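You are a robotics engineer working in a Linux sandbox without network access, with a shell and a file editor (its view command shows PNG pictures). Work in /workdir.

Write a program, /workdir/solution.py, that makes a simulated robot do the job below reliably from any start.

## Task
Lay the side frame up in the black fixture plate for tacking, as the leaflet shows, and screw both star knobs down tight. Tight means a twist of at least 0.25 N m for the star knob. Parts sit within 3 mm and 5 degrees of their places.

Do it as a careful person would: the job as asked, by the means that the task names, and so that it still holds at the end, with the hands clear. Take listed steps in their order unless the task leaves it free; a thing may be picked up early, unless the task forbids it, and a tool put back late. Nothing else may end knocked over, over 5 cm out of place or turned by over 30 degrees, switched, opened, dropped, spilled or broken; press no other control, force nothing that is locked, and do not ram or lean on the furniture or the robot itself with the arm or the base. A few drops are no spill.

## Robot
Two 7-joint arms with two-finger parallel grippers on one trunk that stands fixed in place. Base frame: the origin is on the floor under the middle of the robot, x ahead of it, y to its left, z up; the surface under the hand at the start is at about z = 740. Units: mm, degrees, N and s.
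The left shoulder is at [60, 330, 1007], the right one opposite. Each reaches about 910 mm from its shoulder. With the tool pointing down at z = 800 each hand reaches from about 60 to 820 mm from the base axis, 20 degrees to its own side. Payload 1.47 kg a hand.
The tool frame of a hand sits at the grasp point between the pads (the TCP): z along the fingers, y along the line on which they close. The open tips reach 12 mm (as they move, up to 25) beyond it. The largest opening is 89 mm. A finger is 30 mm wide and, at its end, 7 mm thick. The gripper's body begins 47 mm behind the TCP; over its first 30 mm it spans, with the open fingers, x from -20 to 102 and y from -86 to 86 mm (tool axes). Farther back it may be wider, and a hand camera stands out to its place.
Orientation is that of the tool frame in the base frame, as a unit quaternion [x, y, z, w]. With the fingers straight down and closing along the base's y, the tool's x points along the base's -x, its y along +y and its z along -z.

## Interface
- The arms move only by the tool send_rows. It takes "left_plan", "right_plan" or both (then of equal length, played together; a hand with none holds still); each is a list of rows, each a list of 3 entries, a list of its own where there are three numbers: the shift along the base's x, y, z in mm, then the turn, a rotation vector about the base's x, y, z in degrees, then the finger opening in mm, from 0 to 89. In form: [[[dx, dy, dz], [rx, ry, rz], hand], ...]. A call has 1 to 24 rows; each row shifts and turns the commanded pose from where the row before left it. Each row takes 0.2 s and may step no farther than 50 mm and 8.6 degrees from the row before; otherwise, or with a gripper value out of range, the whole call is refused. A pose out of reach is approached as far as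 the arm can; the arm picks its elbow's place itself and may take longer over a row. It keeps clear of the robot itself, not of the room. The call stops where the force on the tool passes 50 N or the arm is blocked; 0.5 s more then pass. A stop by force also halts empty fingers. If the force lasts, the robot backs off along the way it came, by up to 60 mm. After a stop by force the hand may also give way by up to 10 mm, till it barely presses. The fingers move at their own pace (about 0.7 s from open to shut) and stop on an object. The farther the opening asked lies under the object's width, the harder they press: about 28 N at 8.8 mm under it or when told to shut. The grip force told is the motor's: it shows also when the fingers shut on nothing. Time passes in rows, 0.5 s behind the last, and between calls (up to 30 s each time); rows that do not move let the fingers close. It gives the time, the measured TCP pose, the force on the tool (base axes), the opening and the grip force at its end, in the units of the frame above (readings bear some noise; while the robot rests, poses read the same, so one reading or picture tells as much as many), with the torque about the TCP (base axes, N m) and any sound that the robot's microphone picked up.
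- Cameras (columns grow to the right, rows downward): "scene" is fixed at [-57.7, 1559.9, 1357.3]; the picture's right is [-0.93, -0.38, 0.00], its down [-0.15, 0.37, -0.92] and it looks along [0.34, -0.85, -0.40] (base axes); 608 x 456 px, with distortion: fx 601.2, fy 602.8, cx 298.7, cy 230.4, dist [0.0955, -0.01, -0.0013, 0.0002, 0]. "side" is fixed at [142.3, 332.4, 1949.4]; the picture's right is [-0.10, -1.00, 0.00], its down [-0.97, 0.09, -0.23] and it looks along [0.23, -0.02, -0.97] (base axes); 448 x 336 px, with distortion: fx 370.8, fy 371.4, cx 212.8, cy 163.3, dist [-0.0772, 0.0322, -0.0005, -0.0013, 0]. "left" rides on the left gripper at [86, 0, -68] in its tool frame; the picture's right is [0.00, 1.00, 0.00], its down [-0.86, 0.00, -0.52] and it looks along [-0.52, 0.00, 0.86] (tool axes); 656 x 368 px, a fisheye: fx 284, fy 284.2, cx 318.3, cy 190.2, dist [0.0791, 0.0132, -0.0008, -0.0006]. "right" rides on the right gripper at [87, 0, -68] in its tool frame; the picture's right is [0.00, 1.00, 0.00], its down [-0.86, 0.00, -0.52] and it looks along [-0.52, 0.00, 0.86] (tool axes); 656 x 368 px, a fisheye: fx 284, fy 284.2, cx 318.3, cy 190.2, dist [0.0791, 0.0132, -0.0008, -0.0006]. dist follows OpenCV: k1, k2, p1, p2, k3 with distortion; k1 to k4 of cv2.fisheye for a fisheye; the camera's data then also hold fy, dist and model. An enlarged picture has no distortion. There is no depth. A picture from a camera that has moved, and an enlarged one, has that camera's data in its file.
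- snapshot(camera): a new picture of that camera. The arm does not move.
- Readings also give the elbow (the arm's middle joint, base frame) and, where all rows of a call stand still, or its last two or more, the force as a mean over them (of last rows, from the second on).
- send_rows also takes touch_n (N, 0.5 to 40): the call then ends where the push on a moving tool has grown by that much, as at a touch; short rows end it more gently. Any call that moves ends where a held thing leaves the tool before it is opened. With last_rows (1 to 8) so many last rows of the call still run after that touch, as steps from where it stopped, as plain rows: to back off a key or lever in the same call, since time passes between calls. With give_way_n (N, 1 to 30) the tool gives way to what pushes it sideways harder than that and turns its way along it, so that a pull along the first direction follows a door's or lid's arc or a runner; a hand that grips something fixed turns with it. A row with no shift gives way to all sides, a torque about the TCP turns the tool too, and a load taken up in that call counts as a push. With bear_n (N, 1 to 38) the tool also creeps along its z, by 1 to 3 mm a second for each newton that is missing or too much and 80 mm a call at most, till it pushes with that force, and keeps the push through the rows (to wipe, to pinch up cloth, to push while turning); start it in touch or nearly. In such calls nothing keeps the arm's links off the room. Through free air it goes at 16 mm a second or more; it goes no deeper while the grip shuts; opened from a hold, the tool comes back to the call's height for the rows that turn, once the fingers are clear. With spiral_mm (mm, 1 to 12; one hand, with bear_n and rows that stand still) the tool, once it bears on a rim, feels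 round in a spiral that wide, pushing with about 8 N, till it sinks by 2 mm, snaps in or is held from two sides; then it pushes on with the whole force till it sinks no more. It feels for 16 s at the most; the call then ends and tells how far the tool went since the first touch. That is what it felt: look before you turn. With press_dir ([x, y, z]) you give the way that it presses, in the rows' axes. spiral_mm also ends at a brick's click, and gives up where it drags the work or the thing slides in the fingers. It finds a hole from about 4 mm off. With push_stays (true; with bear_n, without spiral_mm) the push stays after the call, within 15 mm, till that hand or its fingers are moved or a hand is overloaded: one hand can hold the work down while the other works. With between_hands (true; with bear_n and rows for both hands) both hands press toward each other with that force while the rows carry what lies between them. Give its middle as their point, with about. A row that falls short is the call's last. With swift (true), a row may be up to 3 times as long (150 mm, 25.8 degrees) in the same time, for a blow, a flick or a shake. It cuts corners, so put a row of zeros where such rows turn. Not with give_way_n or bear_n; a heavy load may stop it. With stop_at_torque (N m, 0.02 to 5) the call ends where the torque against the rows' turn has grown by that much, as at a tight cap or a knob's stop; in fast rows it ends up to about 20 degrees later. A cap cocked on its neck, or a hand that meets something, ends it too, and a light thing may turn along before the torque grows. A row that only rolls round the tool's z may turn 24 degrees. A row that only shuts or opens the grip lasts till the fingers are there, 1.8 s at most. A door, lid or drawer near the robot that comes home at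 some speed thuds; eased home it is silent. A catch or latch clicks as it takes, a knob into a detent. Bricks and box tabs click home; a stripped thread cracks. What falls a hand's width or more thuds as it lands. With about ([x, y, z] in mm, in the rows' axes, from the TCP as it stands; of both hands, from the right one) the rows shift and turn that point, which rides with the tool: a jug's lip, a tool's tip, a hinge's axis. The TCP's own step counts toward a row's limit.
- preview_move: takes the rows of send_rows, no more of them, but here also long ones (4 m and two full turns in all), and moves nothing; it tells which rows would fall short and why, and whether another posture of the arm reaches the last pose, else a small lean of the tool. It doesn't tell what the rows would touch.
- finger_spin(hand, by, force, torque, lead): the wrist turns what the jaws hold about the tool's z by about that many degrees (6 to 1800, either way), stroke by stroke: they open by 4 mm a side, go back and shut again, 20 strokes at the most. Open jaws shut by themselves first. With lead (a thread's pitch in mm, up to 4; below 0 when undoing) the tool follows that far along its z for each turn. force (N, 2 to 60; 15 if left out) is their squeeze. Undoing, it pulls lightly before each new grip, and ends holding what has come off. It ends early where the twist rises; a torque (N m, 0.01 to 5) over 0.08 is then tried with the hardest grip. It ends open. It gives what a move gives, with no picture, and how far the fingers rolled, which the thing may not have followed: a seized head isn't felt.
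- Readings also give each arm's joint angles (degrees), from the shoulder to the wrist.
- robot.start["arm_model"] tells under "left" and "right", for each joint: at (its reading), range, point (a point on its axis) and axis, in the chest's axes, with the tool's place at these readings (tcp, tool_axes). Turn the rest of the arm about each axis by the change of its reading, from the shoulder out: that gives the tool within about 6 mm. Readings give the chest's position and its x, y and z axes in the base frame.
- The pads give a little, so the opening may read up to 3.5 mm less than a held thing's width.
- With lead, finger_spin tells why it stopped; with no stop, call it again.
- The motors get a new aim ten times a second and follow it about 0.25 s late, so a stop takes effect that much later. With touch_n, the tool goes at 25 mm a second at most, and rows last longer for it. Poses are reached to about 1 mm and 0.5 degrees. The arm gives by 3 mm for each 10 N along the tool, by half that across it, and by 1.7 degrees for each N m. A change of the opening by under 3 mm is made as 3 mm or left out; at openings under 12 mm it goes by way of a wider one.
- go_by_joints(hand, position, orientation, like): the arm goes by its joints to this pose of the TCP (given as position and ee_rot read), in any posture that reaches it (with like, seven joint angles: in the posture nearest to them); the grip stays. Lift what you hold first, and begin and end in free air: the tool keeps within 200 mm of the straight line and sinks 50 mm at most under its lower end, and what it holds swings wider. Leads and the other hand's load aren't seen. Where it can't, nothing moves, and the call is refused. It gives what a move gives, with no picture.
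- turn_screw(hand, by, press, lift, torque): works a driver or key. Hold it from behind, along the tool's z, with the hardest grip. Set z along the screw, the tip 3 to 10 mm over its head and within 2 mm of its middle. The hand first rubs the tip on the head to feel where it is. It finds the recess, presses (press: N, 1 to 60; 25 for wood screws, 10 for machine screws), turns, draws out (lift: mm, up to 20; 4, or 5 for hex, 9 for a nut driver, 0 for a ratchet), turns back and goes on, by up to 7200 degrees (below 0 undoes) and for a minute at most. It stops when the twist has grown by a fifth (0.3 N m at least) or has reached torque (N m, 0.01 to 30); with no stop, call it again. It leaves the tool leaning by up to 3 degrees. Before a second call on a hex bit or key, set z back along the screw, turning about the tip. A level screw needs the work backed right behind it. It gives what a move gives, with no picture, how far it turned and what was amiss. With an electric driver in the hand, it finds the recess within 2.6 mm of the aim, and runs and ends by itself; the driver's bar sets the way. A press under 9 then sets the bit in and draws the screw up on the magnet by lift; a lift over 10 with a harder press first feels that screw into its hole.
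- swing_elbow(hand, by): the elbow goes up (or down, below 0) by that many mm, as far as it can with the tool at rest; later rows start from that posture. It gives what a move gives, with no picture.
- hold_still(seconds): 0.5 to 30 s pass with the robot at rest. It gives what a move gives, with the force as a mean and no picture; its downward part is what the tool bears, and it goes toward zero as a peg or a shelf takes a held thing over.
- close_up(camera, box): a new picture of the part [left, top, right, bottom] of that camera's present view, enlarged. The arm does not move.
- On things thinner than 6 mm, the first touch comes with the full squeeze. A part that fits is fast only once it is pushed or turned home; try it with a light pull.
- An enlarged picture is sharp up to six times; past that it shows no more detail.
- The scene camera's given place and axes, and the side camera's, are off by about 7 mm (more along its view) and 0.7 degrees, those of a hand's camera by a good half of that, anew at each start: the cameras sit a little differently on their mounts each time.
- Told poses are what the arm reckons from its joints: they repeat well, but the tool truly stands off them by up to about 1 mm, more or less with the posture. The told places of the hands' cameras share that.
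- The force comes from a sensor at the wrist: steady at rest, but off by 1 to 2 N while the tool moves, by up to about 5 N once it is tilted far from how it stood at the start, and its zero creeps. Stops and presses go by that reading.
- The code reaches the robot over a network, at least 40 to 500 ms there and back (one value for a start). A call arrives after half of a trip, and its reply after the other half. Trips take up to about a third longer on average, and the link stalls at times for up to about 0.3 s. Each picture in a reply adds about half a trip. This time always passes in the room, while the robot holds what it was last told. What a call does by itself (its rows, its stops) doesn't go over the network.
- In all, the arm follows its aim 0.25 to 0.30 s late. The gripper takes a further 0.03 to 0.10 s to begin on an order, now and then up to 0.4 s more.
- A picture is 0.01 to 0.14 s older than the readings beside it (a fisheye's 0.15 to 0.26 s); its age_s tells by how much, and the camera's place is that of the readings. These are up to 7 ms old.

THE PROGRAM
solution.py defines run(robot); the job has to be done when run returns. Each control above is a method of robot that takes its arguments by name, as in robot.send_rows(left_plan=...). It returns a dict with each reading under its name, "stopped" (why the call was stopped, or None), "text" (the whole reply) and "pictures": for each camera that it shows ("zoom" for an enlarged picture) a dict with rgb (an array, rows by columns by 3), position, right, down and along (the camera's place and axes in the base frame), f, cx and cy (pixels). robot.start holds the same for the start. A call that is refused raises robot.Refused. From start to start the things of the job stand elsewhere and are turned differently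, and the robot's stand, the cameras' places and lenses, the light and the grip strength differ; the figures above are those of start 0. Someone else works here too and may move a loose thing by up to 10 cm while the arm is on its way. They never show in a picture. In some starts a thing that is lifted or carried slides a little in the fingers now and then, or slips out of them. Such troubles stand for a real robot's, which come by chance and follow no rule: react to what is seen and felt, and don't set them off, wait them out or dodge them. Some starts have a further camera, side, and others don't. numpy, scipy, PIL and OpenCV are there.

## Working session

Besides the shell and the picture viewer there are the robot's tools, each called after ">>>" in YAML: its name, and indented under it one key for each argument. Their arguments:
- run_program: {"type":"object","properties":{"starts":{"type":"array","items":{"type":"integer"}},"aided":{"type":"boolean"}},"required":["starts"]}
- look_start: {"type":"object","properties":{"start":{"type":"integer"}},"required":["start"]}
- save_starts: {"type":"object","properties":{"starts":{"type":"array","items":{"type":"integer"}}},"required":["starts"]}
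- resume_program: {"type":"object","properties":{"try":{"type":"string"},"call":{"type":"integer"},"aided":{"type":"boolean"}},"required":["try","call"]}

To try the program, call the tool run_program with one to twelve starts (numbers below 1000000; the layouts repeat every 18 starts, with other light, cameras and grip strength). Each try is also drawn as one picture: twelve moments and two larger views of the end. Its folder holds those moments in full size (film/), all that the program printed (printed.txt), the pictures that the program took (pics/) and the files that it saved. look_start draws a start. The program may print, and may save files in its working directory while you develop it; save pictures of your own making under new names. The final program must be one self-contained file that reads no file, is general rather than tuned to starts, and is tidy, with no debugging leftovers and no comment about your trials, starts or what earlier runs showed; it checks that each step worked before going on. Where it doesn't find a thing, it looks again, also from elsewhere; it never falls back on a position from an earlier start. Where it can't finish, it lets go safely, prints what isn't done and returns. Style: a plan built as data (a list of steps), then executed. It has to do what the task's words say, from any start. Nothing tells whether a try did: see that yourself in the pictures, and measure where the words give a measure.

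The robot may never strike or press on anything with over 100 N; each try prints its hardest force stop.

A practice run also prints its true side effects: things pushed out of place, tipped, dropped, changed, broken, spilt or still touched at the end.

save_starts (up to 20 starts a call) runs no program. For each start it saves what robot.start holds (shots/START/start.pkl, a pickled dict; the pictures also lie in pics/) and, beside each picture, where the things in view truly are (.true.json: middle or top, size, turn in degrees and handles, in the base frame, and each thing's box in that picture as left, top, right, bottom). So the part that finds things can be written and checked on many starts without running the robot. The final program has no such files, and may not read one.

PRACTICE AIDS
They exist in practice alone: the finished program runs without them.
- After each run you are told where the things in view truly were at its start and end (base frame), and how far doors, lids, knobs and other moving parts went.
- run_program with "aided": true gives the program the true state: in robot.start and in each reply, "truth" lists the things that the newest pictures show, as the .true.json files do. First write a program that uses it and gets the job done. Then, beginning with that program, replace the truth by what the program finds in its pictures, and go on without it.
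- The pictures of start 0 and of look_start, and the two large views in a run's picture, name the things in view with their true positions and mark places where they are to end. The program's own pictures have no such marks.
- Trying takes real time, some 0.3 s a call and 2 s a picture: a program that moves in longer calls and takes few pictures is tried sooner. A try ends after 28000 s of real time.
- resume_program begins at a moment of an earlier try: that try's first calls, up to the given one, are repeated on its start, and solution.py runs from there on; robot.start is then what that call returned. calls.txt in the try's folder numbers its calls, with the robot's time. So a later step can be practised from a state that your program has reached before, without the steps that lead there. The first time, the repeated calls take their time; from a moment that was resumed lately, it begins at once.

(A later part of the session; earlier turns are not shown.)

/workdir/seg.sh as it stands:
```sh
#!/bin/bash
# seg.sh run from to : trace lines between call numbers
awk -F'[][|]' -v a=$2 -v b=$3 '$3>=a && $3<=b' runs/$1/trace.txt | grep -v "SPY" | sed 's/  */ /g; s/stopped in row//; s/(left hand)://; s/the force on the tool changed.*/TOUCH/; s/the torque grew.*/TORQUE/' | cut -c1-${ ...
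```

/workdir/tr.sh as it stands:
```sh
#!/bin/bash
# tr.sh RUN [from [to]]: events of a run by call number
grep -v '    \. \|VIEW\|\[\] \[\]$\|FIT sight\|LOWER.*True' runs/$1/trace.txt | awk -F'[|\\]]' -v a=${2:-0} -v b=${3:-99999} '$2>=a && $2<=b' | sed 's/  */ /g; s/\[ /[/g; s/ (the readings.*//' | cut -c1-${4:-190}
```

```bash
cd /workdir; cat src/e_hand.py
```

```text
def cloud(solids):
    """Points on the bounding boxes of the solids."""
    points = []
    for solid in solids:
        low, high = solid.min(axis=0), solid.max(axis=0)
        counts = np.clip(np.ceil((high - low) / 5), 1, 10).astype(int)
        shares = np.indices(counts + 1).reshape(3, -1).T / counts
        points.append(low + (high - low) * shares[(shares % 1 == 0).any(axis=1)])
    return np.vstack(points)


@lru_cache(maxsize=None)
def hand_cloud(*openings):
    return np.unique(np.vstack([cloud(gripper(opening)) for opening in openings]), axis=0)


class Relief:
    """The heights of the things on the bench, widened by several margins."""
    chart = Chart([-100, -900], [1200, 1200])
    margins = np.array([0, 1.5, 3, 6, 9, 21])

    def __init__(self, things, outline):
        self.outline, heights = outline, np.full(self.chart.size, BENCH, np.float32)
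        for solid in sorted((solid for thing in things for solid in thing.solids), key=lambda solid: solid[:, 2].max()):
            self.chart.paint(heights, solid, solid[:, 2].max())
        sizes = (2 * self.margins / self.chart.step + 1).astype(int)
        self.layers = np.dstack([cv2.dilate(heights, cv2.getStructuringElement(cv2.MORPH_ELLIPSE, (size, size)))
                                 for size in sizes])
        self.cores = cv2.erode(heights, np.ones((5, 5), np.uint8))

    def cells(self, points):
        cells = np.clip(np.round(self.chart.cells(points)).astype(int), 0, np.subtract(self.chart.size, 1))
        return cells[..., 0], cells[..., 1]

    def height(self, points):
        """The height of what is surely under each point."""
        return self.cores[self.cells(points)]

    def depths(self, points):
        return (self.layers[self.cells(points)] - points[:, 2:]).max(axis=0)

    def room(self, points):
        """The widest margin that the points keep to all sides; below 0 if they touch something."""
        return max(self.margins[self.depths(points) < -0.8], default=-1)

    def lift(self, points):
        """How far the points have to rise to pass everything safely."""
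        return self.depths(points)[-1] + 15


class Hand:
    """One arm with its gripper and camera."""
    WIDE = 89.0

    def __init__(self, robot, side):
        self.robot, self.side = robot, side
        self.chain = Chain(robot.start, side)
        self.mount = np.zeros(6)
        self.opening = self.WIDE
        self.part = self.held = None
        self.snags = []    # the poses at which it has tried to take a part in vain
        self.wary = 0.0    # how much higher it travels, after it has met something unknown
        self.note(robot.start)

    def note(self, reply):
        self.pose = frame(*reply[self.side + "_position"])
        self.pose[:3, :3] = Rotation.from_quat(reply[self.side + "_ee_rot"]).as_matrix()
        self.joints = np.array(reply[self.side + "_joint angles"])
        self.gap, self.force = reply[self.side + "_opening"], np.linalg.norm(reply[self.side + "_wrist_force"])
        self.moment, self.time = np.array(reply[self.side + "_moment"]), reply["t"]
        stopped = reply.get("stopped") or ""
        if self.part and ("left the tool" in stopped or self.gap < self.opening + 1.2):
            name, self.part = self.part.shape.name, None
            raise Lost(f"the {name} slipped out of the fingers", self.pose)
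        return stopped

    # ---- moving

    def send(self, poses, **options):
        """One call with a row for each pose; tells why it stopped, if it did."""
        rows = [[(b[:3, 3] - a[:3, 3]).tolist(), turn_of(b @ inverse(a)).tolist(), float(self.opening)]
                for a, b in zip([self.pose] + poses, poses)]
        try:
            return self.note(self.robot.send_rows(**{self.side + "_plan": rows}, **options))
        except self.robot.Refused as refusal:
            raise Trouble(f"a move of the {self.side} hand was refused: {refusal}") from refusal

    def follow(self, poses, **options):
        """Moves through the poses, taking them up again where a call fell short; tells why it stopped."""
        hitches = 0
        while poses:
            stopped = self.send(poses[:24], **options)
            if stopped:
                return stopped
            misses = [distance(self.pose, pose) for pose in poses[:24]]
            if misses[-1] < 5:
                poses = poses[24:]
            elif self.force > 7:
                return "it bears on something"
            elif hitches < 2:
                hitches, nearest = hitches + 1, int(np.argmin(misses))
                poses = self.line(self.pose, poses[nearest]) + poses[nearest + 1:]
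            else:
                raise Trouble(f"the {self.side} hand does not reach")
        return ""

    @staticmethod
    def line(start, goal, step=49.0):
        """Evenly spaced poses from start to goal."""
        shift, turn = goal[:3, 3] - start[:3, 3], turn_of(goal @ inverse(start))
        count = int(max(np.linalg.norm(shift) / step, np.linalg.norm(turn) / 8.3)) + 1
        return [between(start, goal, share) for share in np.linspace(0, 1, count + 1)[1:]]

    def drive(self, poses):
        """Follows the poses through free air and comes to rest at the last."""
        legs = zip([self.pose] + poses, poses + poses[-1:])
        stopped = self.follow([pose for start, goal in legs for pose in self.line(start, goal)])
        if stopped:
            self.wary += 15
            raise Trouble(f"the {self.side} hand did not get through: {stopped}")

    def move(self, goal, step=30.0):
        self.drive(self.line(self.pose, goal, step))

    def feel(self, goals, force, step=4.0):
        """Moves gently through the goals, till it touches something; tells whether it did."""
        legs = zip([self.pose] + goals, goals)
        return self.follow([pose for start, goal in legs for pose in self.line(start, goal, step)], touch_n=force)

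    def settle(self, goal):
        """Creeps sideways till it is in line with the goal; by halves, since small steps overshoot."""
        for _ in range(3):
            if apart(self.pose, goal) < 0.45:
                break
            self.send([between(self.pose, raised(goal, self.pose[2, 3] - goal[2, 3]), 0.5)])

    def twist(self, angle, shift, step, **options):
        """Turns about the upright through the TCP; tells whether it was stopped."""
        x, y, z = self.pose[:3, 3]
        shares = np.linspace(0, 1, int(np.ceil(abs(angle) / step)) + 1)[1:]
        return bool(self.follow([frame(x, y, z + t * shift, t * angle) @ frame(-x, -y, -z) @ self.pose
                                 for t in shares], **options))

    def body(self):
        """Points on the hand and on what it holds, as far out as that may slide, in the tool's frame."""
        points = hand_cloud(round(self.gap))
        if self.part:
            points = np.vstack([points, apply(raised(self.held, self.part.slack), cloud(self.part.shape.solids))])
        return points

    def rise(self, relief):
        """Goes straight up till it is clear of everything."""
        lift = min(relief.lift(apply(self.pose, self.body())) + self.wary, self.chain.headroom(self.pose))
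        if lift > 0:
            self.move(raised(self.pose, lift), 15)

    def route(self, goal, relief, pull):
        """A way round the shoulder with its cost, or None.

        An empty hand stays high. A part is carried low, slowly and away from the bench's edges.
        """
        poses, body = self.chain.arc(self.pose, goal, self.joints[6], pull, 30 if self.part else 46), self.body()
        needs = np.array([relief.lift(apply(pose, body)) for pose in poses])
        rooms = np.array([self.chain.headroom(pose) for pose in poses])
        heights = np.array([pose[2, 3] for pose in poses])
        if np.any((np.maximum(needs, 0) > rooms)[1:]) or needs.max() > 280:
            return None
        needs += self.wary
        if self.part:
            floors, count = heights + needs, np.arange(len(poses))
            floors[[0, -1]] = np.maximum(floors, heights)[[0, -1]]
            floors = np.max(floors - 25 * np.maximum(np.abs(count - count[:, None]) - 1, 0), axis=1)
            risk = 3 * np.mean([max(0, 80 - within(relief.outline, pose[:3, 3])) for pose in poses])
        else:
            floors, risk = np.maximum(heights, np.max((heights + needs)[needs > 0], initial=BENCH)), 0
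        lifts = np.minimum(floors - heights, np.maximum(rooms, 0))
        return floors.mean() + risk + abs(pull) / 4, [raised(pose, lift) for pose, lift in zip(poses, lifts)]

    def travel(self, goal, relief):
        """Goes up as far as the way needs, round the shoulder, and down to the goal."""
        routes = [self.route(goal, relief, pull) for pull in (0, 60, -60, 130, -130, 200)]
        if not any(routes):
            raise Trouble(f"the {self.side} hand has no free way")
        _, poses = min(filter(None, routes), key=lambda route: route[0])
        up = self.line(self.pose, poses[0], 30) + poses[:1] if poses[0][2, 3] > self.pose[2, 3] + 1 else []
        down = poses[-1:] + self.line(poses[-1], goal, 30) if poses[-1][2, 3] > goal[2, 3] + 1 else []
        self.drive(up + poses[1:] + down)

    def straighten(self, relief):
        """Brings a drifting elbow back up, where the hand has room for it."""
        joints = self.chain.solve(self.pose)
        if joints is None or abs(self.joints[2]) < 15:
            return
        sweep = [self.chain.forward(self.joints + t * (joints - self.joints))[0] for t in (0.25, 0.5, 0.75)]
        if all(relief.lift(apply(pose, self.body())) < 0 for pose in sweep):
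            orientation = Rotation.from_matrix(self.pose[:3, :3]).as_quat()
            with suppress(self.robot.Refused):
                self.note(self.robot.go_by_joints(hand=self.side, position=self.pose[:3, 3].tolist(),
                                                  orientation=orientation.tolist(), like=joints.tolist()))
            self.send([self.pose])

    def park(self, relief):
        side = self.chain.sense
        self.travel(pointing_down(300, 640 * side, 1070, 130 * side), relief)

    # ---- looking

    def viewpoints(self, point, away, yaw, tilt, relief):
        """Poses from which the camera looks at the point, those nearest to this yaw first."""
        bearing, radius = self.chain.polar(point)
        for shift, turn in product((0, 50, 100, 160), sorted(range(-180, 180, 20), key=abs)):
            aim = self.chain.around(bearing, radius + shift * np.sign(500 - radius))
            pose = pointing_down(*aim, point[2], yaw + turn, tilt)
            pose = pose @ frame(pitch=-31) @ frame(z=-away) @ frame(pitch=31) @ inverse(EYE)
            if (self.chain.headroom(pose) > 60 and self.chain.solve(pose) is not None
                    and relief.lift(apply(pose, hand_cloud(self.WIDE))) < 0):
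                yield pose

    def look_at(self, point, away, relief, yaw, tilt=31.0):
        for goal in islice(self.viewpoints(np.array(point), away, yaw, tilt, relief), 0, 9, 3):
            with suppress(Trouble):
                self.travel(goal, relief)
                self.straighten(relief)
                return self.look()
        raise Trouble(f"the {self.side} hand cannot look there")

    def look(self):
        if not self.part and self.opening != self.WIDE:
            self.set_fingers(self.WIDE)
        picture = self.robot.close_up(camera=self.side, box=[144, 0, 512, 368])["pictures"]["zoom"]
        return View(picture, self.pose, self.gap, self.mount)

    # ---- holding

    def set_fingers(self, opening):
        self.opening = opening
        self.send([self.pose])

    def shut_on(self, part):
        self.set_fingers(max(0, part.width - 12))
        if not part.width - 4.5 < self.gap < part.width + 4.5:
            raise Lost(f"the fingers did not shut on the {part.shape.name}", self.pose)

    def grasp(self, part, goal, grip):
        """Shuts the fingers on the part; they centre it between them."""
        self.shut_on(part)
        x, _, z = apply(inverse(self.pose), goal[:3, 3])
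        self.part, self.held = part, frame(x, 0, z) @ inverse(grip)

    def weigh(self, tare):
        """Lifts the held part a little, and puts it back if it hangs far to one side."""
        start, part = self.pose, self.part
        self.move(raised(start, 10), 10)
        if abs((self.moment - tare) @ start[:3, 1]) > 0.15:
            self.feel([start], 6)
            self.release(part.width + 11)
            raise Lost(f"the {part.shape.name} was not gripped at its middle", start)

    def release(self, opening):
        self.part = None
        self.set_fingers(opening)

    def holding_at(self, pose):
        """The tool's pose that brings the held part to this pose."""
        return pose @ inverse(self.held)

    def height_over(self, seat):
        return (self.pose @ self.held)[2, 3] - seat[2, 3]

    def is_caught(self):
        """Tells by a light push to the side whether the held part stands in a hole."""
        start = raised(self.pose, 3)
        self.move(start)
        touched = self.feel([start @ frame(y=5)], 4, 1)
        self.feel([start], 10, 1)
        return bool(touched)

    def lower(self, seat):
        """Lowers the held part till it bears; tells whether it has gone onto its pin or into its hole.

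        A part with slack may have slid so far in the fingers that its height does not tell.
        """
        part = self.part
        self.feel([raised(self.pose, -self.height_over(seat) - 5)], 6, 2)
        entered = self.height_over(seat) < 0.7 * part.entry or part.slack > 0 and self.is_caught()
        if entered and self.height_over(seat) > 2:
            self.feel([raised(self.pose, -self.height_over(seat) - 4)], 14, 2)
        return entered

    def feel_round(self):
        """Lets a part that bears on a rim find its hole or its pin."""
        self.send([self.pose] * 4, bear_n=10, spiral_mm=4, press_dir=[0, 0, -1])

    def bearing_side(self):
        """Presses lightly, and tells in which level direction the held part bears."""
        free = self.moment
        self.send([raised(self.pose, -3)] * 3)
        return np.cross(UP, self.moment - free)

    def is_fast(self):
        """Tells by a light pull whether the held part is fast."""
        start = self.pose
        self.feel([raised(start, 10)], 4, 1.5)
        return self.pose[2, 3] < start[2, 3] + 1.5

    def done(self):
        """Forgets the troubles that it had with the last part."""
        self.snags, self.wary = [], 0.0

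    def screw_down(self, floor, travel):
        """Turns the held knob clockwise, stroke by stroke, till it is tight; the TCP ends about at the floor."""
        knob, top, turned = self.part, raised(self.pose, min(0, floor + travel - self.pose[2, 3])), 0.0
        while turned < 4000:
            start, room = self.pose, 160 + self.chain.sense * self.joints[6]
            sweep = knob.shape.period * (room // knob.shape.period)
            height = top[2, 3] - THREAD_PITCH * (turned + sweep) / 360
            sink = np.clip(start[2, 3] - max(height, floor), 0, 2)
            stiff = self.twist(-sweep, -sink, 20 if height > floor + 2 else 8, stop_at_torque=0.4)
            turned += (heading(start) - heading(self.pose) + 20) % 360 - 20
            if self.part and not self.is_fast():
                raise Trouble(f"the {knob.shape.name} has not caught its thread")
            if stiff and self.twist(-16, 0, 2, stop_at_torque=0.25):
                return
            self.release(knob.width + 14)
            room = 160 - self.chain.sense * self.joints[6]
            sink = max(0, self.pose[2, 3] - max(height, floor) - 1)
            self.twist(knob.shape.period * (room // knob.shape.period), -sink, 22)
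            self.settle(frame(*top[:2, 3], self.pose[2, 3], heading(self.pose)) @ DOWN)
            self.shut_on(knob)
        raise Trouble(f"the {knob.shape.name} does not tighten")
```

```bash
cd /workdir; ./tr.sh 029_start113 55 100; ./seg.sh 029_start113 55 92 170; cat src/z_debug.py | sed -n 1,153p | grep -n "LOWER" 
```

```text
[160|63] CAUGHT False
[160|63] LOWER pin False off [0.45 -0.26 21. 0.34 0.11 0.2 ]
[179|68] CAUGHT False
[179|68] LOWER pin False off [2.6 8.67 19.61 0.57 0.46 0.54]
[191|77] CAUGHT False
[191|77] LOWER pin False off [-0.82 0.67 20.8 -0. 0. 0.2 ]
[215|82] CAUGHT False
[215|82] LOWER pin False off [-5.61 1.36 19.11 -0.23 0.92 -1.75]
[224|88] CAUGHT False
[224|88] LOWER pin False off [-1.04 0.07 19.3 0. 0.11 -0.03]
[142|55] . l [ 403.5 -256.1 802.1 120.3 0.4] J [ 69 53 -15 66 14 62 -6] F [-0.1, 0.5, 0.4] M [-0.03, 0.02, -0.01] gap 9.5 
[144|56] . l [ 404.1 -256.2 835.4 120.3 0.1] J [ 68 51 -15 64 13 66 -6] F [-0.2, -0.1, -0.6] M [0.01, -0.01, -0.01] gap 9.5 
[150|57] . l [638.1 246.7 859.6 175.2 0.3] J [ 37 33 -35 97 22 57 -10] F [0.2, -0.1, -0.3] M [0.02, 0.02, -0.01] gap 9.5 
[151|58] . l [ 634.4 289.8 867.5 -179.8 0.3] J [ 35 31 -37 98 21 58 -9] F [0.2, -0.5, -0.5] M [0.04, 0.01, 0.0] gap 9.5 
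[153|59] . l [ 634.3 290.6 836.4 -179.7 0.4] J [ 35 34 -37 100 25 54 -12] F [0.2, 0.3, -0.5] M [-0.03, 0.0, 0.0] gap 9.5 
[156|60] . l [ 634.2 290.9 827.2 -179.7 0.4] J [ 34 35 -36 101 25 53 -12] F [0.2, 0.4, 0.0] M [-0.02, 0.0, 0.0] gap 9.5  9  TOUCH
[157|61] . l [ 633.9 291. 829.8 -179.7 0.4] J [ 34 34 -36 100 25 53 -12] F [0.0, 0.4, -0.6] M [-0.05, 0.0, 0.0] gap 9.5 
[158|62] . l [ 634.7 286. 830.1 -179.7 0.4] J [ 35 34 -36 100 25 53 -11] F [-0.1, 0.3, -0.5] M [-0.04, -0.01, 0.0] gap 9.5 
[160|63] . l [ 633.8 290.9 830.1 -179.7 0.4] J [ 34 34 -36 100 25 53 -12] F [0.1, 0.2, -0.6] M [-0.03, 0.0, -0.01] gap 9.5 
[160|63] CAUGHT False
[160|63] LOWER pin False off [ 0.45 -0.26 21. 0.34 0.11 0.2 ]
[173|64] . l [ 630.8 281.9 826.7 -179.3 0.7] J [ 34 34 -35 102 24 52 -10] F [-0.1, -0.6, 9.1] M [-0.06, 0.04, -0.01] gap 9.5 
[174|65] . l [ 631.4 282.1 826.4 -179.3 0.7] J [ 34 34 -35 102 24 52 -10] F [-0.2, 0.3, 0.3] M [0.0, 0.02, -0.01] gap 9.5  4  TOUCH
[175|66] . l [ 631.4 282. 829.6 -179.3 0.7] J [ 34 33 -35 102 24 52 -10] F [0.0, 0.3, -0.7] M [-0.04, 0.0, -0.01] gap 9.5 
[177|67] . l [ 631.9 277.4 829.7 -179.3 0.7] J [ 35 33 -35 101 24 52 -10] F [0.1, 0.3, -0.8] M [-0.04, 0.01, -0.01] gap 9.5 
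[179|68] . l [ 631.3 282.2 828.7 -179.3 0.7] J [ 34 33 -35 102 24 52 -10] F [0.0, 0.2, -0.8] M [-0.02, -0.01, 0.0] gap 9.5 
[179|68] CAUGHT False
[179|68] LOWER pin False off [ 2.6 8.67 19.61 0.57 0.46 0.54]
[180|69] . l [ 631.2 282.4 842.6 -179.3 0.7] J [ 35 32 -35 101 23 54 -10] F [0.1, 0.2, -1.0] M [-0.02, 0.01, -0.01] gap 9.5 
[181|70] . l [ 634.7 289.9 837.4 -179.9 0.3] J [ 33 33 -35 100 23 54 -11] F [0.0, 0.2, -0.9] M [-0.03, -0.01, 0.01] gap 9.5 
[182|71] . l [ 634.5 289.6 837.2 -179.8 0.3] J [ 34 33 -35 100 23 54 -10] F [0.2, -0.7, -0.7] M [0.08, 0.0, -0.01] gap 9.5 
[183|72] . l [ 633.9 289.8 837.1 -179.7 0. ] J [ 34 33 -35 100 23 54 -10] F [-0.2, 0.2, -0.8] M [-0.02, -0.03, -0.01] gap 9.5 
[184|73] . l [ 634.7 290.4 838.3 -179.7 0. ] J [ 34 33 -35 100 23 54 -10] F [-0.1, 0.2, -0.8] M [-0.03, -0.03, -0.02] gap 9.5 
[187|74] . l [ 635.1 290.1 826.1 -179.7 0.1] J [ 33 34 -34 100 24 53 -11] F [0.3, 0.5, 0.4] M [-0.03, 0.0, 0.0] gap 9.5  10  TOUCH
[188|75] . l [ 633.9 290.6 828.6 -179.7 0. ] J [ 33 34 -34 100 23 53 -11] F [0.0, 0.3, -0.8] M [-0.03, 0.0, -0.01] gap 9.5 
[190|76] . l [ 635.3 285.2 829. -179.8 0. ] J [ 33 34 -34 100 23 53 -10] F [0.0, 0.3, -0.8] M [-0.05, 0.0, -0.01] gap 9.5 
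[191|77] . l [ 635.2 289.6 829.9 -179.7 0. ] J [ 33 34 -34 100 23 53 -10] F [0.0, 0.2, -0.9] M [-0.03, 0.01, 0.0] gap 9.5 
[191|77] CAUGHT False
[191|77] LOWER pin False off [-0.82 0.67 20.8 -0. 0. 0.2 ]
[209|78] . l [638.9 288.4 824.5 178.4 1.2] J [ 32 34 -32 101 22 51 -12] F [4.5, 2.3, 6.6] M [0.06, -0.17, -0.02] gap 9.5 
[210|79] . l [638.9 288.6 824.6 178.4 0.9] J [ 32 34 -32 100 22 51 -12] F [0.0, 0.3, 0.5] M [-0.03, 0.03, -0.01] gap 9.5  3  TOUCH
[211|80] . l [638.7 288.5 827.5 178.3 0.9] J [ 32 34 -32 100 22 51 -11] F [0.1, 0.3, -0.7] M [-0.03, 0.02, 0.0] gap 9.5 
[213|81] . l [638.8 283.2 827. 178.3 0.9] J [ 32 34 -32 100 22 51 -11] F [0.0, 0.4, -0.8] M [-0.06, 0.01, 0.0] gap 9.5 
[215|82] . l [639. 288.7 828.2 178.4 0.9] J [ 32 34 -32 100 22 51 -11] F [0.1, 0.1, -0.8] M [-0.01, 0.01, 0.0] gap 9.5 
[215|82] CAUGHT False
[215|82] LOWER pin False off [-5.61 1.36 19.11 -0.23 0.92 -1.75]
[216|83] . l [639.1 288.7 841.5 178.4 0.9] J [ 32 32 -32 100 21 53 -11] F [0.1, 0.3, -0.8] M [-0.05, 0.02, -0.01] gap 9.5 
[217|84] . l [ 634.6 290.5 837.5 -179.9 0.1] J [ 32 33 -33 100 21 53 -10] F [0.1, 0.2, -0.7] M [-0.03, 0.03, -0.01] gap 9.5 
[220|85] . l [ 635.1 290.1 824.8 -179.9 0.2] J [ 31 34 -32 100 22 52 -10] F [0.2, 0.3, 0.0] M [-0.01, 0.03, -0.01] gap 9.5  10  TOUCH
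[221|86] . l [ 634.4 290.2 828. -179.9 0.1] J [ 31 33 -32 101 22 52 -10] F [0.0, 0.3, -0.8] M [-0.04, -0.01, -0.01] gap 9.5 
[222|87] . l [ 634.8 285.1 828. -179.9 0.1] J [ 32 33 -32 100 22 52 -9] F [0.2, 0.1, -0.7] M [-0.02, 0.02, 0.0] gap 9.5 
[224|88] . l [ 635.3 290.2 828.4 -179.9 0.1] J [ 31 33 -32 100 22 52 -10] F [0.1, 0.1, -0.7] M [-0.01, 0.02, -0.01] gap 9.5 
[224|88] CAUGHT False
[224|88] LOWER pin False off [-1.04 0.07 19.3 0. 0.11 -0.03]
[242|89] . l [ 634.7 290.7 816.3 -178.4 0. ] J [ 30 34 -30 101 22 51 -8] F [0.1, -1.6, 6.1] M [-0.12, 0.19, 0.04] gap 9.5 
[244|90] . l [ 635.9 291.2 814.8 -178.4 0.1] J [ 30 34 -30 101 22 50 -8] F [0.0, 0.5, 0.2] M [-0.03, 0.04, -0.01] gap 9.5  5  TOUCH
[246|91] . l [ 637.4 290.5 814.3 -178.4 0.4] J [ 29 35 -30 100 22 52 -8] F [0.1, 0.4, -0.6] M [-0.05, 0.0, -0.01] gap 9.5  5  TOUCH
[246|91] LOWER pin True off [-2.65 -0.11 5.2 0.11 -0.34 1.46]
[246|92] . l [ 635.8 290.6 814.2 -178.4 0.3] J [ 30 34 -30 101 21 50 -8] F [0.1, 0.4, 0.1] M [-0.05, 0.01, -0.01] gap 20.8 
65:_wrap(Hand, "lower", None, lambda x, r, h, seat: dbg("LOWER", h.part.shape.name, r, "off", _six(inverse(seat) @ h.pose @ h.held)))
```

```bash
cd /workdir; ./tr.sh 029_start114 108 150; ./seg.sh 029_start114 108 140 170; cat runs/029_start11*/printed.txt
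```

```text
[261|119] CAUGHT False
[261|119] LOWER pin False off [-0.61 0.53 52.2 -0.1 0.13 -0.05]
[274|124] CAUGHT False
[274|124] LOWER pin False off [6.71 3.07 45.7 0. 0. -0.16]
[286|133] CAUGHT False
[286|133] LOWER pin False off [1.23 0.74 52.5 0.1 -0.13 0.31]
[318|150] TROUBLE the pin is not in its place
[242|108] . l [589.5 112.6 803. 164.9 0.4] J [ 9 32 14 103 -10 46 14] F [0.1, 0.1, 0.4] M [-0.02, 0.04, -0.01] gap 21.3 
[242|109] . l [588.4 112.9 803. 165.1 0.4] J [ 9 32 14 103 -10 46 14] F [0.2, 0.1, 0.2] M [-0.03, 0.06, -0.02] gap 21.3 
[243|110] . l [588.6 113.7 802.8 165.1 0.4] J [ 10 32 14 103 -10 47 14] F [0.2, 0.1, -0.1] M [-0.02, 0.06, -0.01] gap 21.3 
[245|111] . l [588.7 113.3 802.8 165.1 0.3] J [ 10 32 14 103 -10 47 14] F [0.1, -0.2, 0.2] M [-0.02, 0.04, -0.01] gap 9.4 
[246|112] . l [588.8 113.7 860.9 165.1 0.4] J [ 9 27 15 100 -8 55 13] F [0.2, 0.1, -0.5] M [-0.04, 0.04, -0.02] gap 9.4 
[252|113] . l [ 374.4 390.2 868.3 -165.1 0.2] J [-12 -21 1 155 0 45 4] F [0.1, 0.0, -0.5] M [0.0, 0.05, -0.02] gap 9.4 
[254|114] . l [ 375.1 390.3 859.8 -165.1 0.2] J [-12 -20 1 156 0 44 4] F [-0.2, 0.1, 0.1] M [-0.02, 0.04, -0.01] gap 9.4  4  TOUCH
[254|115] . l [ 374.2 390.8 859.7 -165.1 0.2] J [-12 -20 1 156 0 43 4] F [0.2, 0.0, 0.2] M [-0.02, 0.04, -0.01] gap 9.4 
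[256|116] . l [ 374.6 390.2 859.4 -165.1 0.2] J [-12 -20 1 156 0 44 4] F [0.1, 0.0, -0.1] M [0.0, 0.07, -0.01] gap 9.4  3  TOUCH
[257|117] . l [ 373.7 390.6 862.3 -165.1 0.2] J [-12 -20 1 156 0 44 4] F [0.2, 0.0, -0.7] M [-0.01, 0.06, -0.02] gap 9.4 
[259|118] . l [ 376.5 384.9 862.7 -165.1 0.2] J [-11 -20 2 156 0 44 5] F [0.1, 0.0, -0.8] M [-0.02, 0.06, -0.02] gap 9.4 
[261|119] . l [ 374.8 390.1 862. -165.1 0.2] J [-12 -20 1 156 0 44 4] F [0.1, 0.0, -0.5] M [0.0, 0.05, -0.01] gap 9.4 
[261|119] CAUGHT False
[261|119] LOWER pin False off [-0.61 0.53 52.2 -0.1 0.13 -0.05]
[268|120] . l [ 368.4 387.3 852.5 -165.2 0. ] J [-11 -20 1 158 0 42 4] F [-0.4, -0.1, 0.0] M [-0.06, 0.07, -0.03] gap 9.4  4  it sank and bears again, or is held from two
[269|121] . l [ 368.2 387.2 852.4 -165.2 0. ] J [-11 -20 1 158 0 42 4] F [-0.4, 0.1, 0.4] M [-0.04, 0.02, -0.03] gap 9.4  3  TOUCH
[270|122] . l [ 368.1 387.2 855.7 -165.2 0. ] J [-11 -20 1 157 0 43 4] F [0.0, 0.1, -0.6] M [-0.02, 0.04, -0.02] gap 9.4 
[272|123] . l [ 369.7 383. 855. -165.2 0. ] J [-11 -20 1 157 1 43 4] F [0.1, 0.2, -0.6] M [-0.04, 0.05, -0.01] gap 9.4 
[274|124] . l [ 368.5 385.9 855.5 -165.2 0. ] J [-11 -20 1 157 0 43 4] F [0.1, 0.0, -0.6] M [-0.02, 0.05, -0.02] gap 9.4 
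[274|124] CAUGHT False
[274|124] LOWER pin False off [ 6.71 3.07 45.7 0. 0. -0.16]
[275|125] . l [ 368.2 386.2 869.5 -165.2 0. ] J [-11 -22 1 156 0 46 4] F [0.1, -0.1, -0.6] M [0.0, 0.04, -0.02] gap 9.4 
[277|126] . l [ 371. 388.3 857.6 -165.2 0.1] J [-11 -20 1 157 0 43 4] F [-0.4, 0.2, 0.8] M [-0.01, 0.04, -0.01] gap 9.4  5  TOUCH
[278|127] . l [ 371.7 388.9 858.1 -165.3 0.2] J [-11 -20 1 156 0 44 4] F [-1.0, -0.5, 1.4] M [-0.16, 0.1, -0.05] gap 9.4 
[279|128] . l [ 372.7 389.7 858.7 -165.3 0.2] J [-11 -20 1 156 0 44 4] F [-1.5, -0.6, 2.1] M [-0.05, 0.1, -0.04] gap 9.4 
[280|129] . l [ 373.6 390. 859.3 -164.8 0.3] J [-12 -20 1 156 0 44 4] F [-3.0, -0.8, 4.4] M [-0.07, 0.11, -0.06] gap 9.4 
[281|130] . l [ 373.6 390.8 858.8 -164.7 0.2] J [-12 -20 0 156 0 44 4] F [-0.9, 0.2, 1.1] M [-0.02, 0.08, -0.02] gap 10.1  3  TOUCH
[282|131] . l [ 374.3 390.5 861.9 -164.8 0.2] J [-12 -20 1 156 0 44 4] F [0.0, 0.0, -0.6] M [-0.02, 0.04, -0.02] gap 10.1 
[284|132] . l [ 374.4 386.9 861.8 -164.8 0.2] J [-11 -20 1 156 1 44 4] F [0.1, 0.1, -0.7] M [-0.03, 0.05, -0.03] gap 10.1 
[286|133] . l [ 373.3 389.7 862.3 -164.7 0.2] J [-11 -20 1 156 0 44 4] F [0.1, 0.1, -0.7] M [-0.03, 0.06, -0.01] gap 10.1 
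[286|133] CAUGHT False
[286|133] LOWER pin False off [ 1.23 0.74 52.5 0.1 -0.13 0.31]
[294|134] . l [ 343.6 385.1 809.5 -168.1 3.8] J [-10 -16 -2 162 3 36 -3] F [-1.9, 0.0, 1.5] M [0.0, 0.06, 0.0] gap 9.4 
[296|135] . l [ 343.1 385. 804.7 -168.2 3.8] J [-10 -15 -2 163 4 35 -4] F [-4.3, -0.8, 3.7] M [-0.06, -0.03, -0.04] gap 9.4 
[296|135] LOWER pin True off [34.6 0.18 -4.97 2.64 -2.78 -3.26]
[297|136] . l [ 343.1 385. 804.6 -168.3 3.8] J [-10 -15 -2 163 4 35 -4] F [0.0, 0.3, 0.1] M [-0.05, 0.01, -0.02] gap 20.6 
[299|137] . l [ 344.1 384.8 872.2 -168.2 3.7] J [-11 -26 -2 158 2 51 -2] F [0.2, 0.3, 0.1] M [-0.05, 0.05, -0.02] gap 20.6 
[301|138] . l [356.4 399.6 873.1 151.8 20.1] J [ -1 -38 -23 170 2 32 -51] F [0.4, 0.2, 0.4] M [-0.02, 0.1, -0.03] gap 20.6 
[303|139] . l [356.7 399.1 873.6 151.9 19.9] J [-18 -35 -2 169 24 35 -67] F [0.4, 0.1, 0.4] M [-0.01, 0.09, -0.03] gap 20.6 
[304|140] . l [356.6 399.2 873.6 151.9 19.9] J [-18 -35 -2 169 24 35 -67] F [0.4, 0.2, 0.3] M [-0.02, 0.09, -0.03] gap 20.6 
pin (80, 140): the pin slipped out of the fingers
gusset (80, -140): the gusset slipped out of the fingers
collar (0, 62): the collar slipped out of the fingers
star knob (0, -62): the star knob has not caught its thread
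star knob (0, -62): the star knob is not in its place
pin (80, 140): the pin is not in its place
pin (80, 140): the fingers did not shut on the pin
gusset (80, -140): the gusset slipped out of the fingers
pin (-80, 140): the pin is not in its place
cross tube (0, 0): the fingers met something on their way to the cross tube
cross tube (0, 0): something near the cross tube has been moved
cross tube (0, 0): something near the cross tube has been moved
cross tube (0, -140): the cross tube slipped out of the fingers
star knob (0, 62): the star knob is no longer where it was
star knob (0, 62): the star knob slipped out of the fingers
rail (80, 0): something near the rail has been moved
star knob (0, 62): the star knob has not caught its thread
star knob (0, 62): the star knob is not in its place
star knob (0, 62): the star knob is no longer where it was
star knob (0, 62): the star knob has not caught its thread
star knob (0, 62): the star knob is not in its place
```

```bash
cd /workdir; cat src/h_plan.py | sed -n 1,110p; cat tv.py; grep -n "VIEW" runs/029_start114/trace.txt | awk -F'[][|]' '$3>=90 && $3<=175' | cut -c1-120
```

```text
# ---------------------------------------------------------------- the plan

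@dataclass(eq=False)
class Part:
    """How a kind of part is taken where it stands flat."""
    shape: Shape
    width: float           # between the pads
    spots: list            # (cost, x, y, height of the fingertips, yaw of the tool) in its own frame
    tilts: tuple
    entry: float = 0.0     # how far above its place it first meets the pin, stud or hole
    gives: tuple = ()      # (cost, yaw, roll): turns that the shutting fingers may give it
    slack: float = 0.0     # how much farther than other parts it can slide down between the pads

    @cached_property
    def grips(self):
        """(cost, the tool's pose in the part's frame, the part's pose when it is set down); the first is wanted."""
        grips, back = [], frame(z=15 - fingertip(self.width))
        for (cost, x, y, low, yaw), tilt in product(self.spots, self.tilts):
            z = low + 15 * (np.cos(np.radians(tilt)) + abs(np.sin(np.radians(tilt))))
            grips.append((cost + abs(tilt) / 3 + 3 * (tilt < 0), pointing_down(x, y, z, yaw, tilt) @ back, np.eye(4)))
        return grips

    def reaches(self, grip):
        """The poses from which the shutting fingers bring the part into this grip, each with a cost."""
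        tip = frame(*apply(grip, [0, 0, fingertip(self.width)]), heading(grip))
        for cost, yaw, roll in ((0, 0, 0), *self.gives):
            lift = (self.width / 2 + 10) * abs(np.sin(np.radians(roll)))
            yield cost, frame(z=lift, yaw=yaw) @ tip @ frame(roll=roll) @ inverse(tip) @ grip


@dataclass(eq=False)
class Pinch(Part):
    """How a part is taken where it lies tipped; a spot is (cost, x, y, z, yaw, roll) between the pads."""
    tilts: tuple = tuple(range(-170, 180, 10))
    leans: tuple = (0, 20, 40)     # how far from upright it may be set down
    depths: tuple = (12, 7, 3)     # how far the fingertips reach beyond the spot
    sides: tuple = (0, 10, -10)    # how far the pads' middle lies beside it

    @cached_property
    def grips(self):
        grips, tip, hand = [], fingertip(self.width), hand_cloud(self.width, self.width + 6)
        for (cost, *spot, yaw, roll), tilt, depth, side in product(self.spots, self.tilts, self.depths, self.sides):
            grip = frame(*spot, yaw, roll=roll) @ DOWN @ frame(pitch=tilt) @ frame(side, 0, depth - tip)
            x, y, z = apply(inverse(grip), self.shape.points).T
            cost += max(self.depths) - depth + abs(side) / 2
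            if np.any((abs(x) < 17) & (z < tip + 1) & (abs(y) > self.width / 2 + 2.5) | (abs(x) < 115) & (z < -42)):
                continue
            slant = np.degrees(np.arccos(np.clip(-grip[2, 2], -1, 1)))
            for left in self.leans:
                rest = nudge(np.r_[0, 0, 0, left * unit(np.cross(UP, grip[:3, 2]))])
                rest = raised(rest, -apply(rest, self.shape.corners)[:, 2].min())
                if abs(slant - left) < 52 and apply(rest @ grip, hand)[:, 2].min() > 1.5:
                    grips.append((cost + abs(slant - left) / 8 + left / 2, grip, rest))
                    break
        return grips


def along(low, *offsets):
    """Spots along a part's x axis; a positive offset leaves its middle on the camera's side."""
    return [(cost, offset, 0, low, 0) for cost, offset in ((0, 0), *offsets)]


def across(z, reach=0, rolls=(0,), yaws=(0,)):
    """Pinches across a part's x axis, up to reach from its middle."""
    return [(abs(x) / 3, x, 0, z, yaw, roll) for x, yaw, roll in product(range(-reach, reach + 1, 20), yaws, rolls)]


ROLLS = ((14, 0, 10), (14, 0, -10))
PINS = Part(PIN, 10, [(0, 0, 0, 38, 0), (3, 0, 0, 47, 0)], (0, 15, -15, 27, -27, 38), 18, slack=18)
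RAILS = Part(RAIL, 40, along(18, (8, 15), (8, -15)), (0, 12, -12, 24), 58, ROLLS)
TUBES = Part(TUBE, 40, along(20, (5, -22), (6, 22), (16, -36)) + [(1, 0, 0, 24, 0)], (0, 12, -12, 24, -24), 40, ROLLS)
GUSSETS = Part(GUSSET, 4, [(abs(y) / 5, 31.9, y, 5.5, yaw) for y in (0, 15, -15) for yaw in (90, -90)],
               (0, 10, -10, 20, -20), 18)
BARS = Part(BAR, 22, along(2.5, (8, 18), (10, -18), (18, 35), (35, 55)), (0, 10, -10, 20, -20, 30, 40), 36, ROLLS)
COLLARS = Part(COLLAR, 25, along(2.5, (4, 7), (4, -7), (12, 10), (12, -10)), (0, 10, -10, 19, -19, -27), 22)
KNOBS = Part(KNOB, 38.3, along(4, (4, 6), (4, -6)), (0, 10, -10, 20, -20, -28), 0,
             ((4, 12, 0), (4, -12, 0), (7, 22, 0), (7, -22, 0)))
HANDLING = {part.shape: part for part in (PINS, RAILS, TUBES, GUSSETS, BARS, COLLARS, KNOBS)}

SIDEWAYS = (90, -90)
PINCHES = [Pinch(PIN, 22, across(22), leans=(0, 97)),
           Pinch(PIN, 10, [(z / 8, 0, 0, z, 0, 0) for z in (35, 45, 55, 70)], leans=(0, 97)),
           Pinch(PIN, 12, [(10, 0, 0, 8, 0, 0)], leans=(97,)),
           Pinch(RAIL, 40, across(20, 40), depths=(4, -2, -8), sides=(0,)),
           Pinch(RAIL, 40, across(20, 20, SIDEWAYS), (0,), leans=(39,), depths=(4, -2, -8), sides=(0,)),
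           Pinch(RAIL, 40, across(20, 40, SIDEWAYS), leans=(90,), depths=(4, -2), sides=(0,)),
           Pinch(TUBE, 40, across(20, 40, (0, 90)), depths=(4, -2, -8), sides=(0,)),
           Pinch(GUSSET, 4, [(abs(y) / 5, 31.9, y, 18, yaw, 0) for y in (0, 20, -20) for yaw in SIDEWAYS]),
           Pinch(BAR, 22, across(7, 60), depths=(8, 4, 1), sides=(0,)),
           Pinch(BAR, 14, across(7, 20, SIDEWAYS), (0,), leans=(45,), depths=(0, -4), sides=(0,)),
           Pinch(BAR, 14, across(7, 40, SIDEWAYS), leans=(90,), depths=(4, -4), sides=(0,)),
           Pinch(COLLAR, 25, across(6)),
           Pinch(COLLAR, 12, across(6, rolls=SIDEWAYS), (0,), leans=(50,), depths=(0, -5), sides=(0,)),
           Pinch(KNOB, 40, across(17, yaws=(0, 30)), leans=(0, 15, 48, 90))]


@dataclass(eq=False)
class Step:
    """A part goes to its place in the plate's frame; a knob is then screwed down by travel."""
    part: Part
    place: np.ndarray
    travel: float = 0.0

    def __str__(self):
        return f"{self.part.shape.name} ({self.place[0, 3]:.0f}, {self.place[1, 3]:.0f})"


PLAN = ([Step(PINS, frame(80 * x, 140 * y, 7)) for x, y in CORNERS]
import sys, pickle, cv2, numpy as np
run=sys.argv[1]; nums=[int(a) for a in sys.argv[2:]]
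f=open(f'runs/{run}/views.pkl','rb'); vs=[]
try:
    while True: vs.append(pickle.load(f))
except EOFError: pass
ims=[]
for n in nums:
    im=cv2.imdecode(vs[n][0]['rgb'],1)[:,:,::-1].copy()
    s=640/im.shape[1] if len(nums)<=4 else 426/im.shape[1]
    im=cv2.resize(im,None,fx=s,fy=s,interpolation=cv2.INTER_AREA)
    cv2.putText(im,str(n),(5,20),0,0.7,(0,255,255),2); ims.append(im)
c=2 if len(nums)<=4 else 3
while len(ims)%c: ims.append(np.zeros_like(ims[0]))
cv2.imwrite('tmp/a.png',np.vstack([np.hstack(ims[i:i+c]) for i in range(0,len(ims),c)]))
119:[224|99] VIEW 21
125:[231|103] VIEW 22
129:[235|105] VIEW 23
174:[305|142] VIEW 24
179:[312|146] VIEW 25
184:[318|150] VIEW 26
190:[326|154] VIEW 27
194:[335|158] VIEW 28
196:[339|160] VIEW 29
200:[341|162] VIEW 30
202:[345|164] VIEW 31
206:[351|168] VIEW 32
208:[356|170] VIEW 33
```

```bash
cd /workdir; sed -n 1,162p src/b_parts.py | grep -n -i -A8 "^PIN\|^KNOB\|^PLATE" | head -90; ./tr.sh 029_start114 90 200
```

```text
128:PLATE = Shape(
129-    "fixture plate", "yellow", 33, [oblong(80, 44, 0, y) for y in SEATS],
130-    [rim(oblong(230, 380), 25, -1)] + [rim(oblong(80, 41, 0, y), 33) for y in SEATS]
131-    + [rim(disc(6.25, x, y, 12), 25) for x in (80, -80) for y in range(-140, 141, 70)],
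132-    [prism(oblong(230, 380), 0, 25)] + [prism(oblong(80, 41, 0, y), 25, 33) for y in SEATS]
133-    + [prism(oblong(36, 54, 0, y), 25, 45) for y in SEATS]
134-    + [drum(7, 25, 32, 102 * x, 177 * y) for x, y in CORNERS]
135-    + [drum(radius, 25, top, 0, y) for y in STUDS for radius, top in ((10, 34), (5, 109))],
136-    tints=("dark",) + ("yellow",) * 6 + ("metal",) * 8)
--
145:PIN = Shape("pin", "metal", 26, [disc(11)], [rim(disc(10.75), 26), rim(disc(2.5, count=12), 84)],
146-            [drum(6, 0, 18), drum(11, 18, 26), drum(5, 26, 84)], 0)
147-RAIL = Shape("rail", "metal", 40, [oblong(318, 36)],
148-             [rim(oblong(317.4, 36), 40), rim(disc(5.36, 140), 40), rim(disc(5.36, -140), 40)],
149-             [square_tube(320)], rolls=(0, 180))
150-TUBE = Shape("cross tube", "metal", 40, [oblong(117, 36)], [rim(oblong(116.4, 36), 40)],
151-             [square_tube(119)], rolls=(0, 90, 180, 270))
152-BLANK = np.array([[-20, -20], [60, -20], [60, -12], [-12, 60], [-20, 60]]) @ frame(yaw=-45)[:2, :2].T
153-GUSSET = Shape("gusset", "metal", 3, [BLANK, disc(5.4)],
--
161:KNOB = Shape("star knob", "yellow", 24, [disc(5)], [rim(disc(5), 24), rim(STAR, 23, -1), rim(STAR, 11, 1)],
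162-             [drum(11, 0, 11), prism(STAR[::2], 11, 23.5), drum(6, 23.5, 24)], 60, tints=("dark", "dark", "yellow"))
[224|99] STEP pin (-80, 140)
[231|103] FIT refit PIN view 22 d [-0.18 -0.48 0. 0. 0. 0. ] sup [0.78 1. ]
[231|103] MOVE pin left direct 0.1 pick [588.8 112.7 802.8 165. 0. ] 21 put [374.3 390.6 809.8 -165. 0. ] 21
[235|105] FIT refit PIN view 23 d [0.08 0.7 0. 0. 0. 0. ] sup [0.67 1. ]
[261|119] CAUGHT False
[261|119] LOWER pin False off [-0.61 0.53 52.2 -0.1 0.13 -0.05]
[274|124] CAUGHT False
[274|124] LOWER pin False off [6.71 3.07 45.7 0. 0. -0.16]
[286|133] CAUGHT False
[286|133] LOWER pin False off [1.23 0.74 52.5 0.1 -0.13 0.31]
[318|150] TROUBLE the pin is not in its place
[339|160] FIND pin [] [0.32, 0.27, 0.17, 0.14, 0.13, 0.07]
[339|160] SPOT pin [27, 28, 29] [390.34 394.64 780. ]
[356|170] FIND pin [] [0.37, 0.33, 0.24, 0.18, 0.13, 0.11]
[356|170] ANY pin [30, 31, 32, 33] spot [390.34 394.64 780. ] sure 0.57 mid [369.98 389.35 773.85] z [-0.97 -0.19 -0.17] truth locating pin [369.0, 389.0, 774.0] 97
[356|170] ANY pin [30, 31, 32, 33] spot [390.34 394.64 780. ] sure 0.57 mid [369.57 389.36 773.64] z [-0.96 -0.2 -0.17] truth locating pin [369.0, 389.0, 774.0] 97
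[356|170] MOVE pin left ASIDE 77.9 pick [389.5 392.8 795.3 -168.6 1.4] 33 put [339.6 543.1 770.7 120. 3. ] 33
[425|192] FIND pin [] [0.35, 0.19, 0.17, 0.17, 0.16, 0.12]
[425|192] SPOT pin [34, 35, 36] [342. 541. 755.]
```

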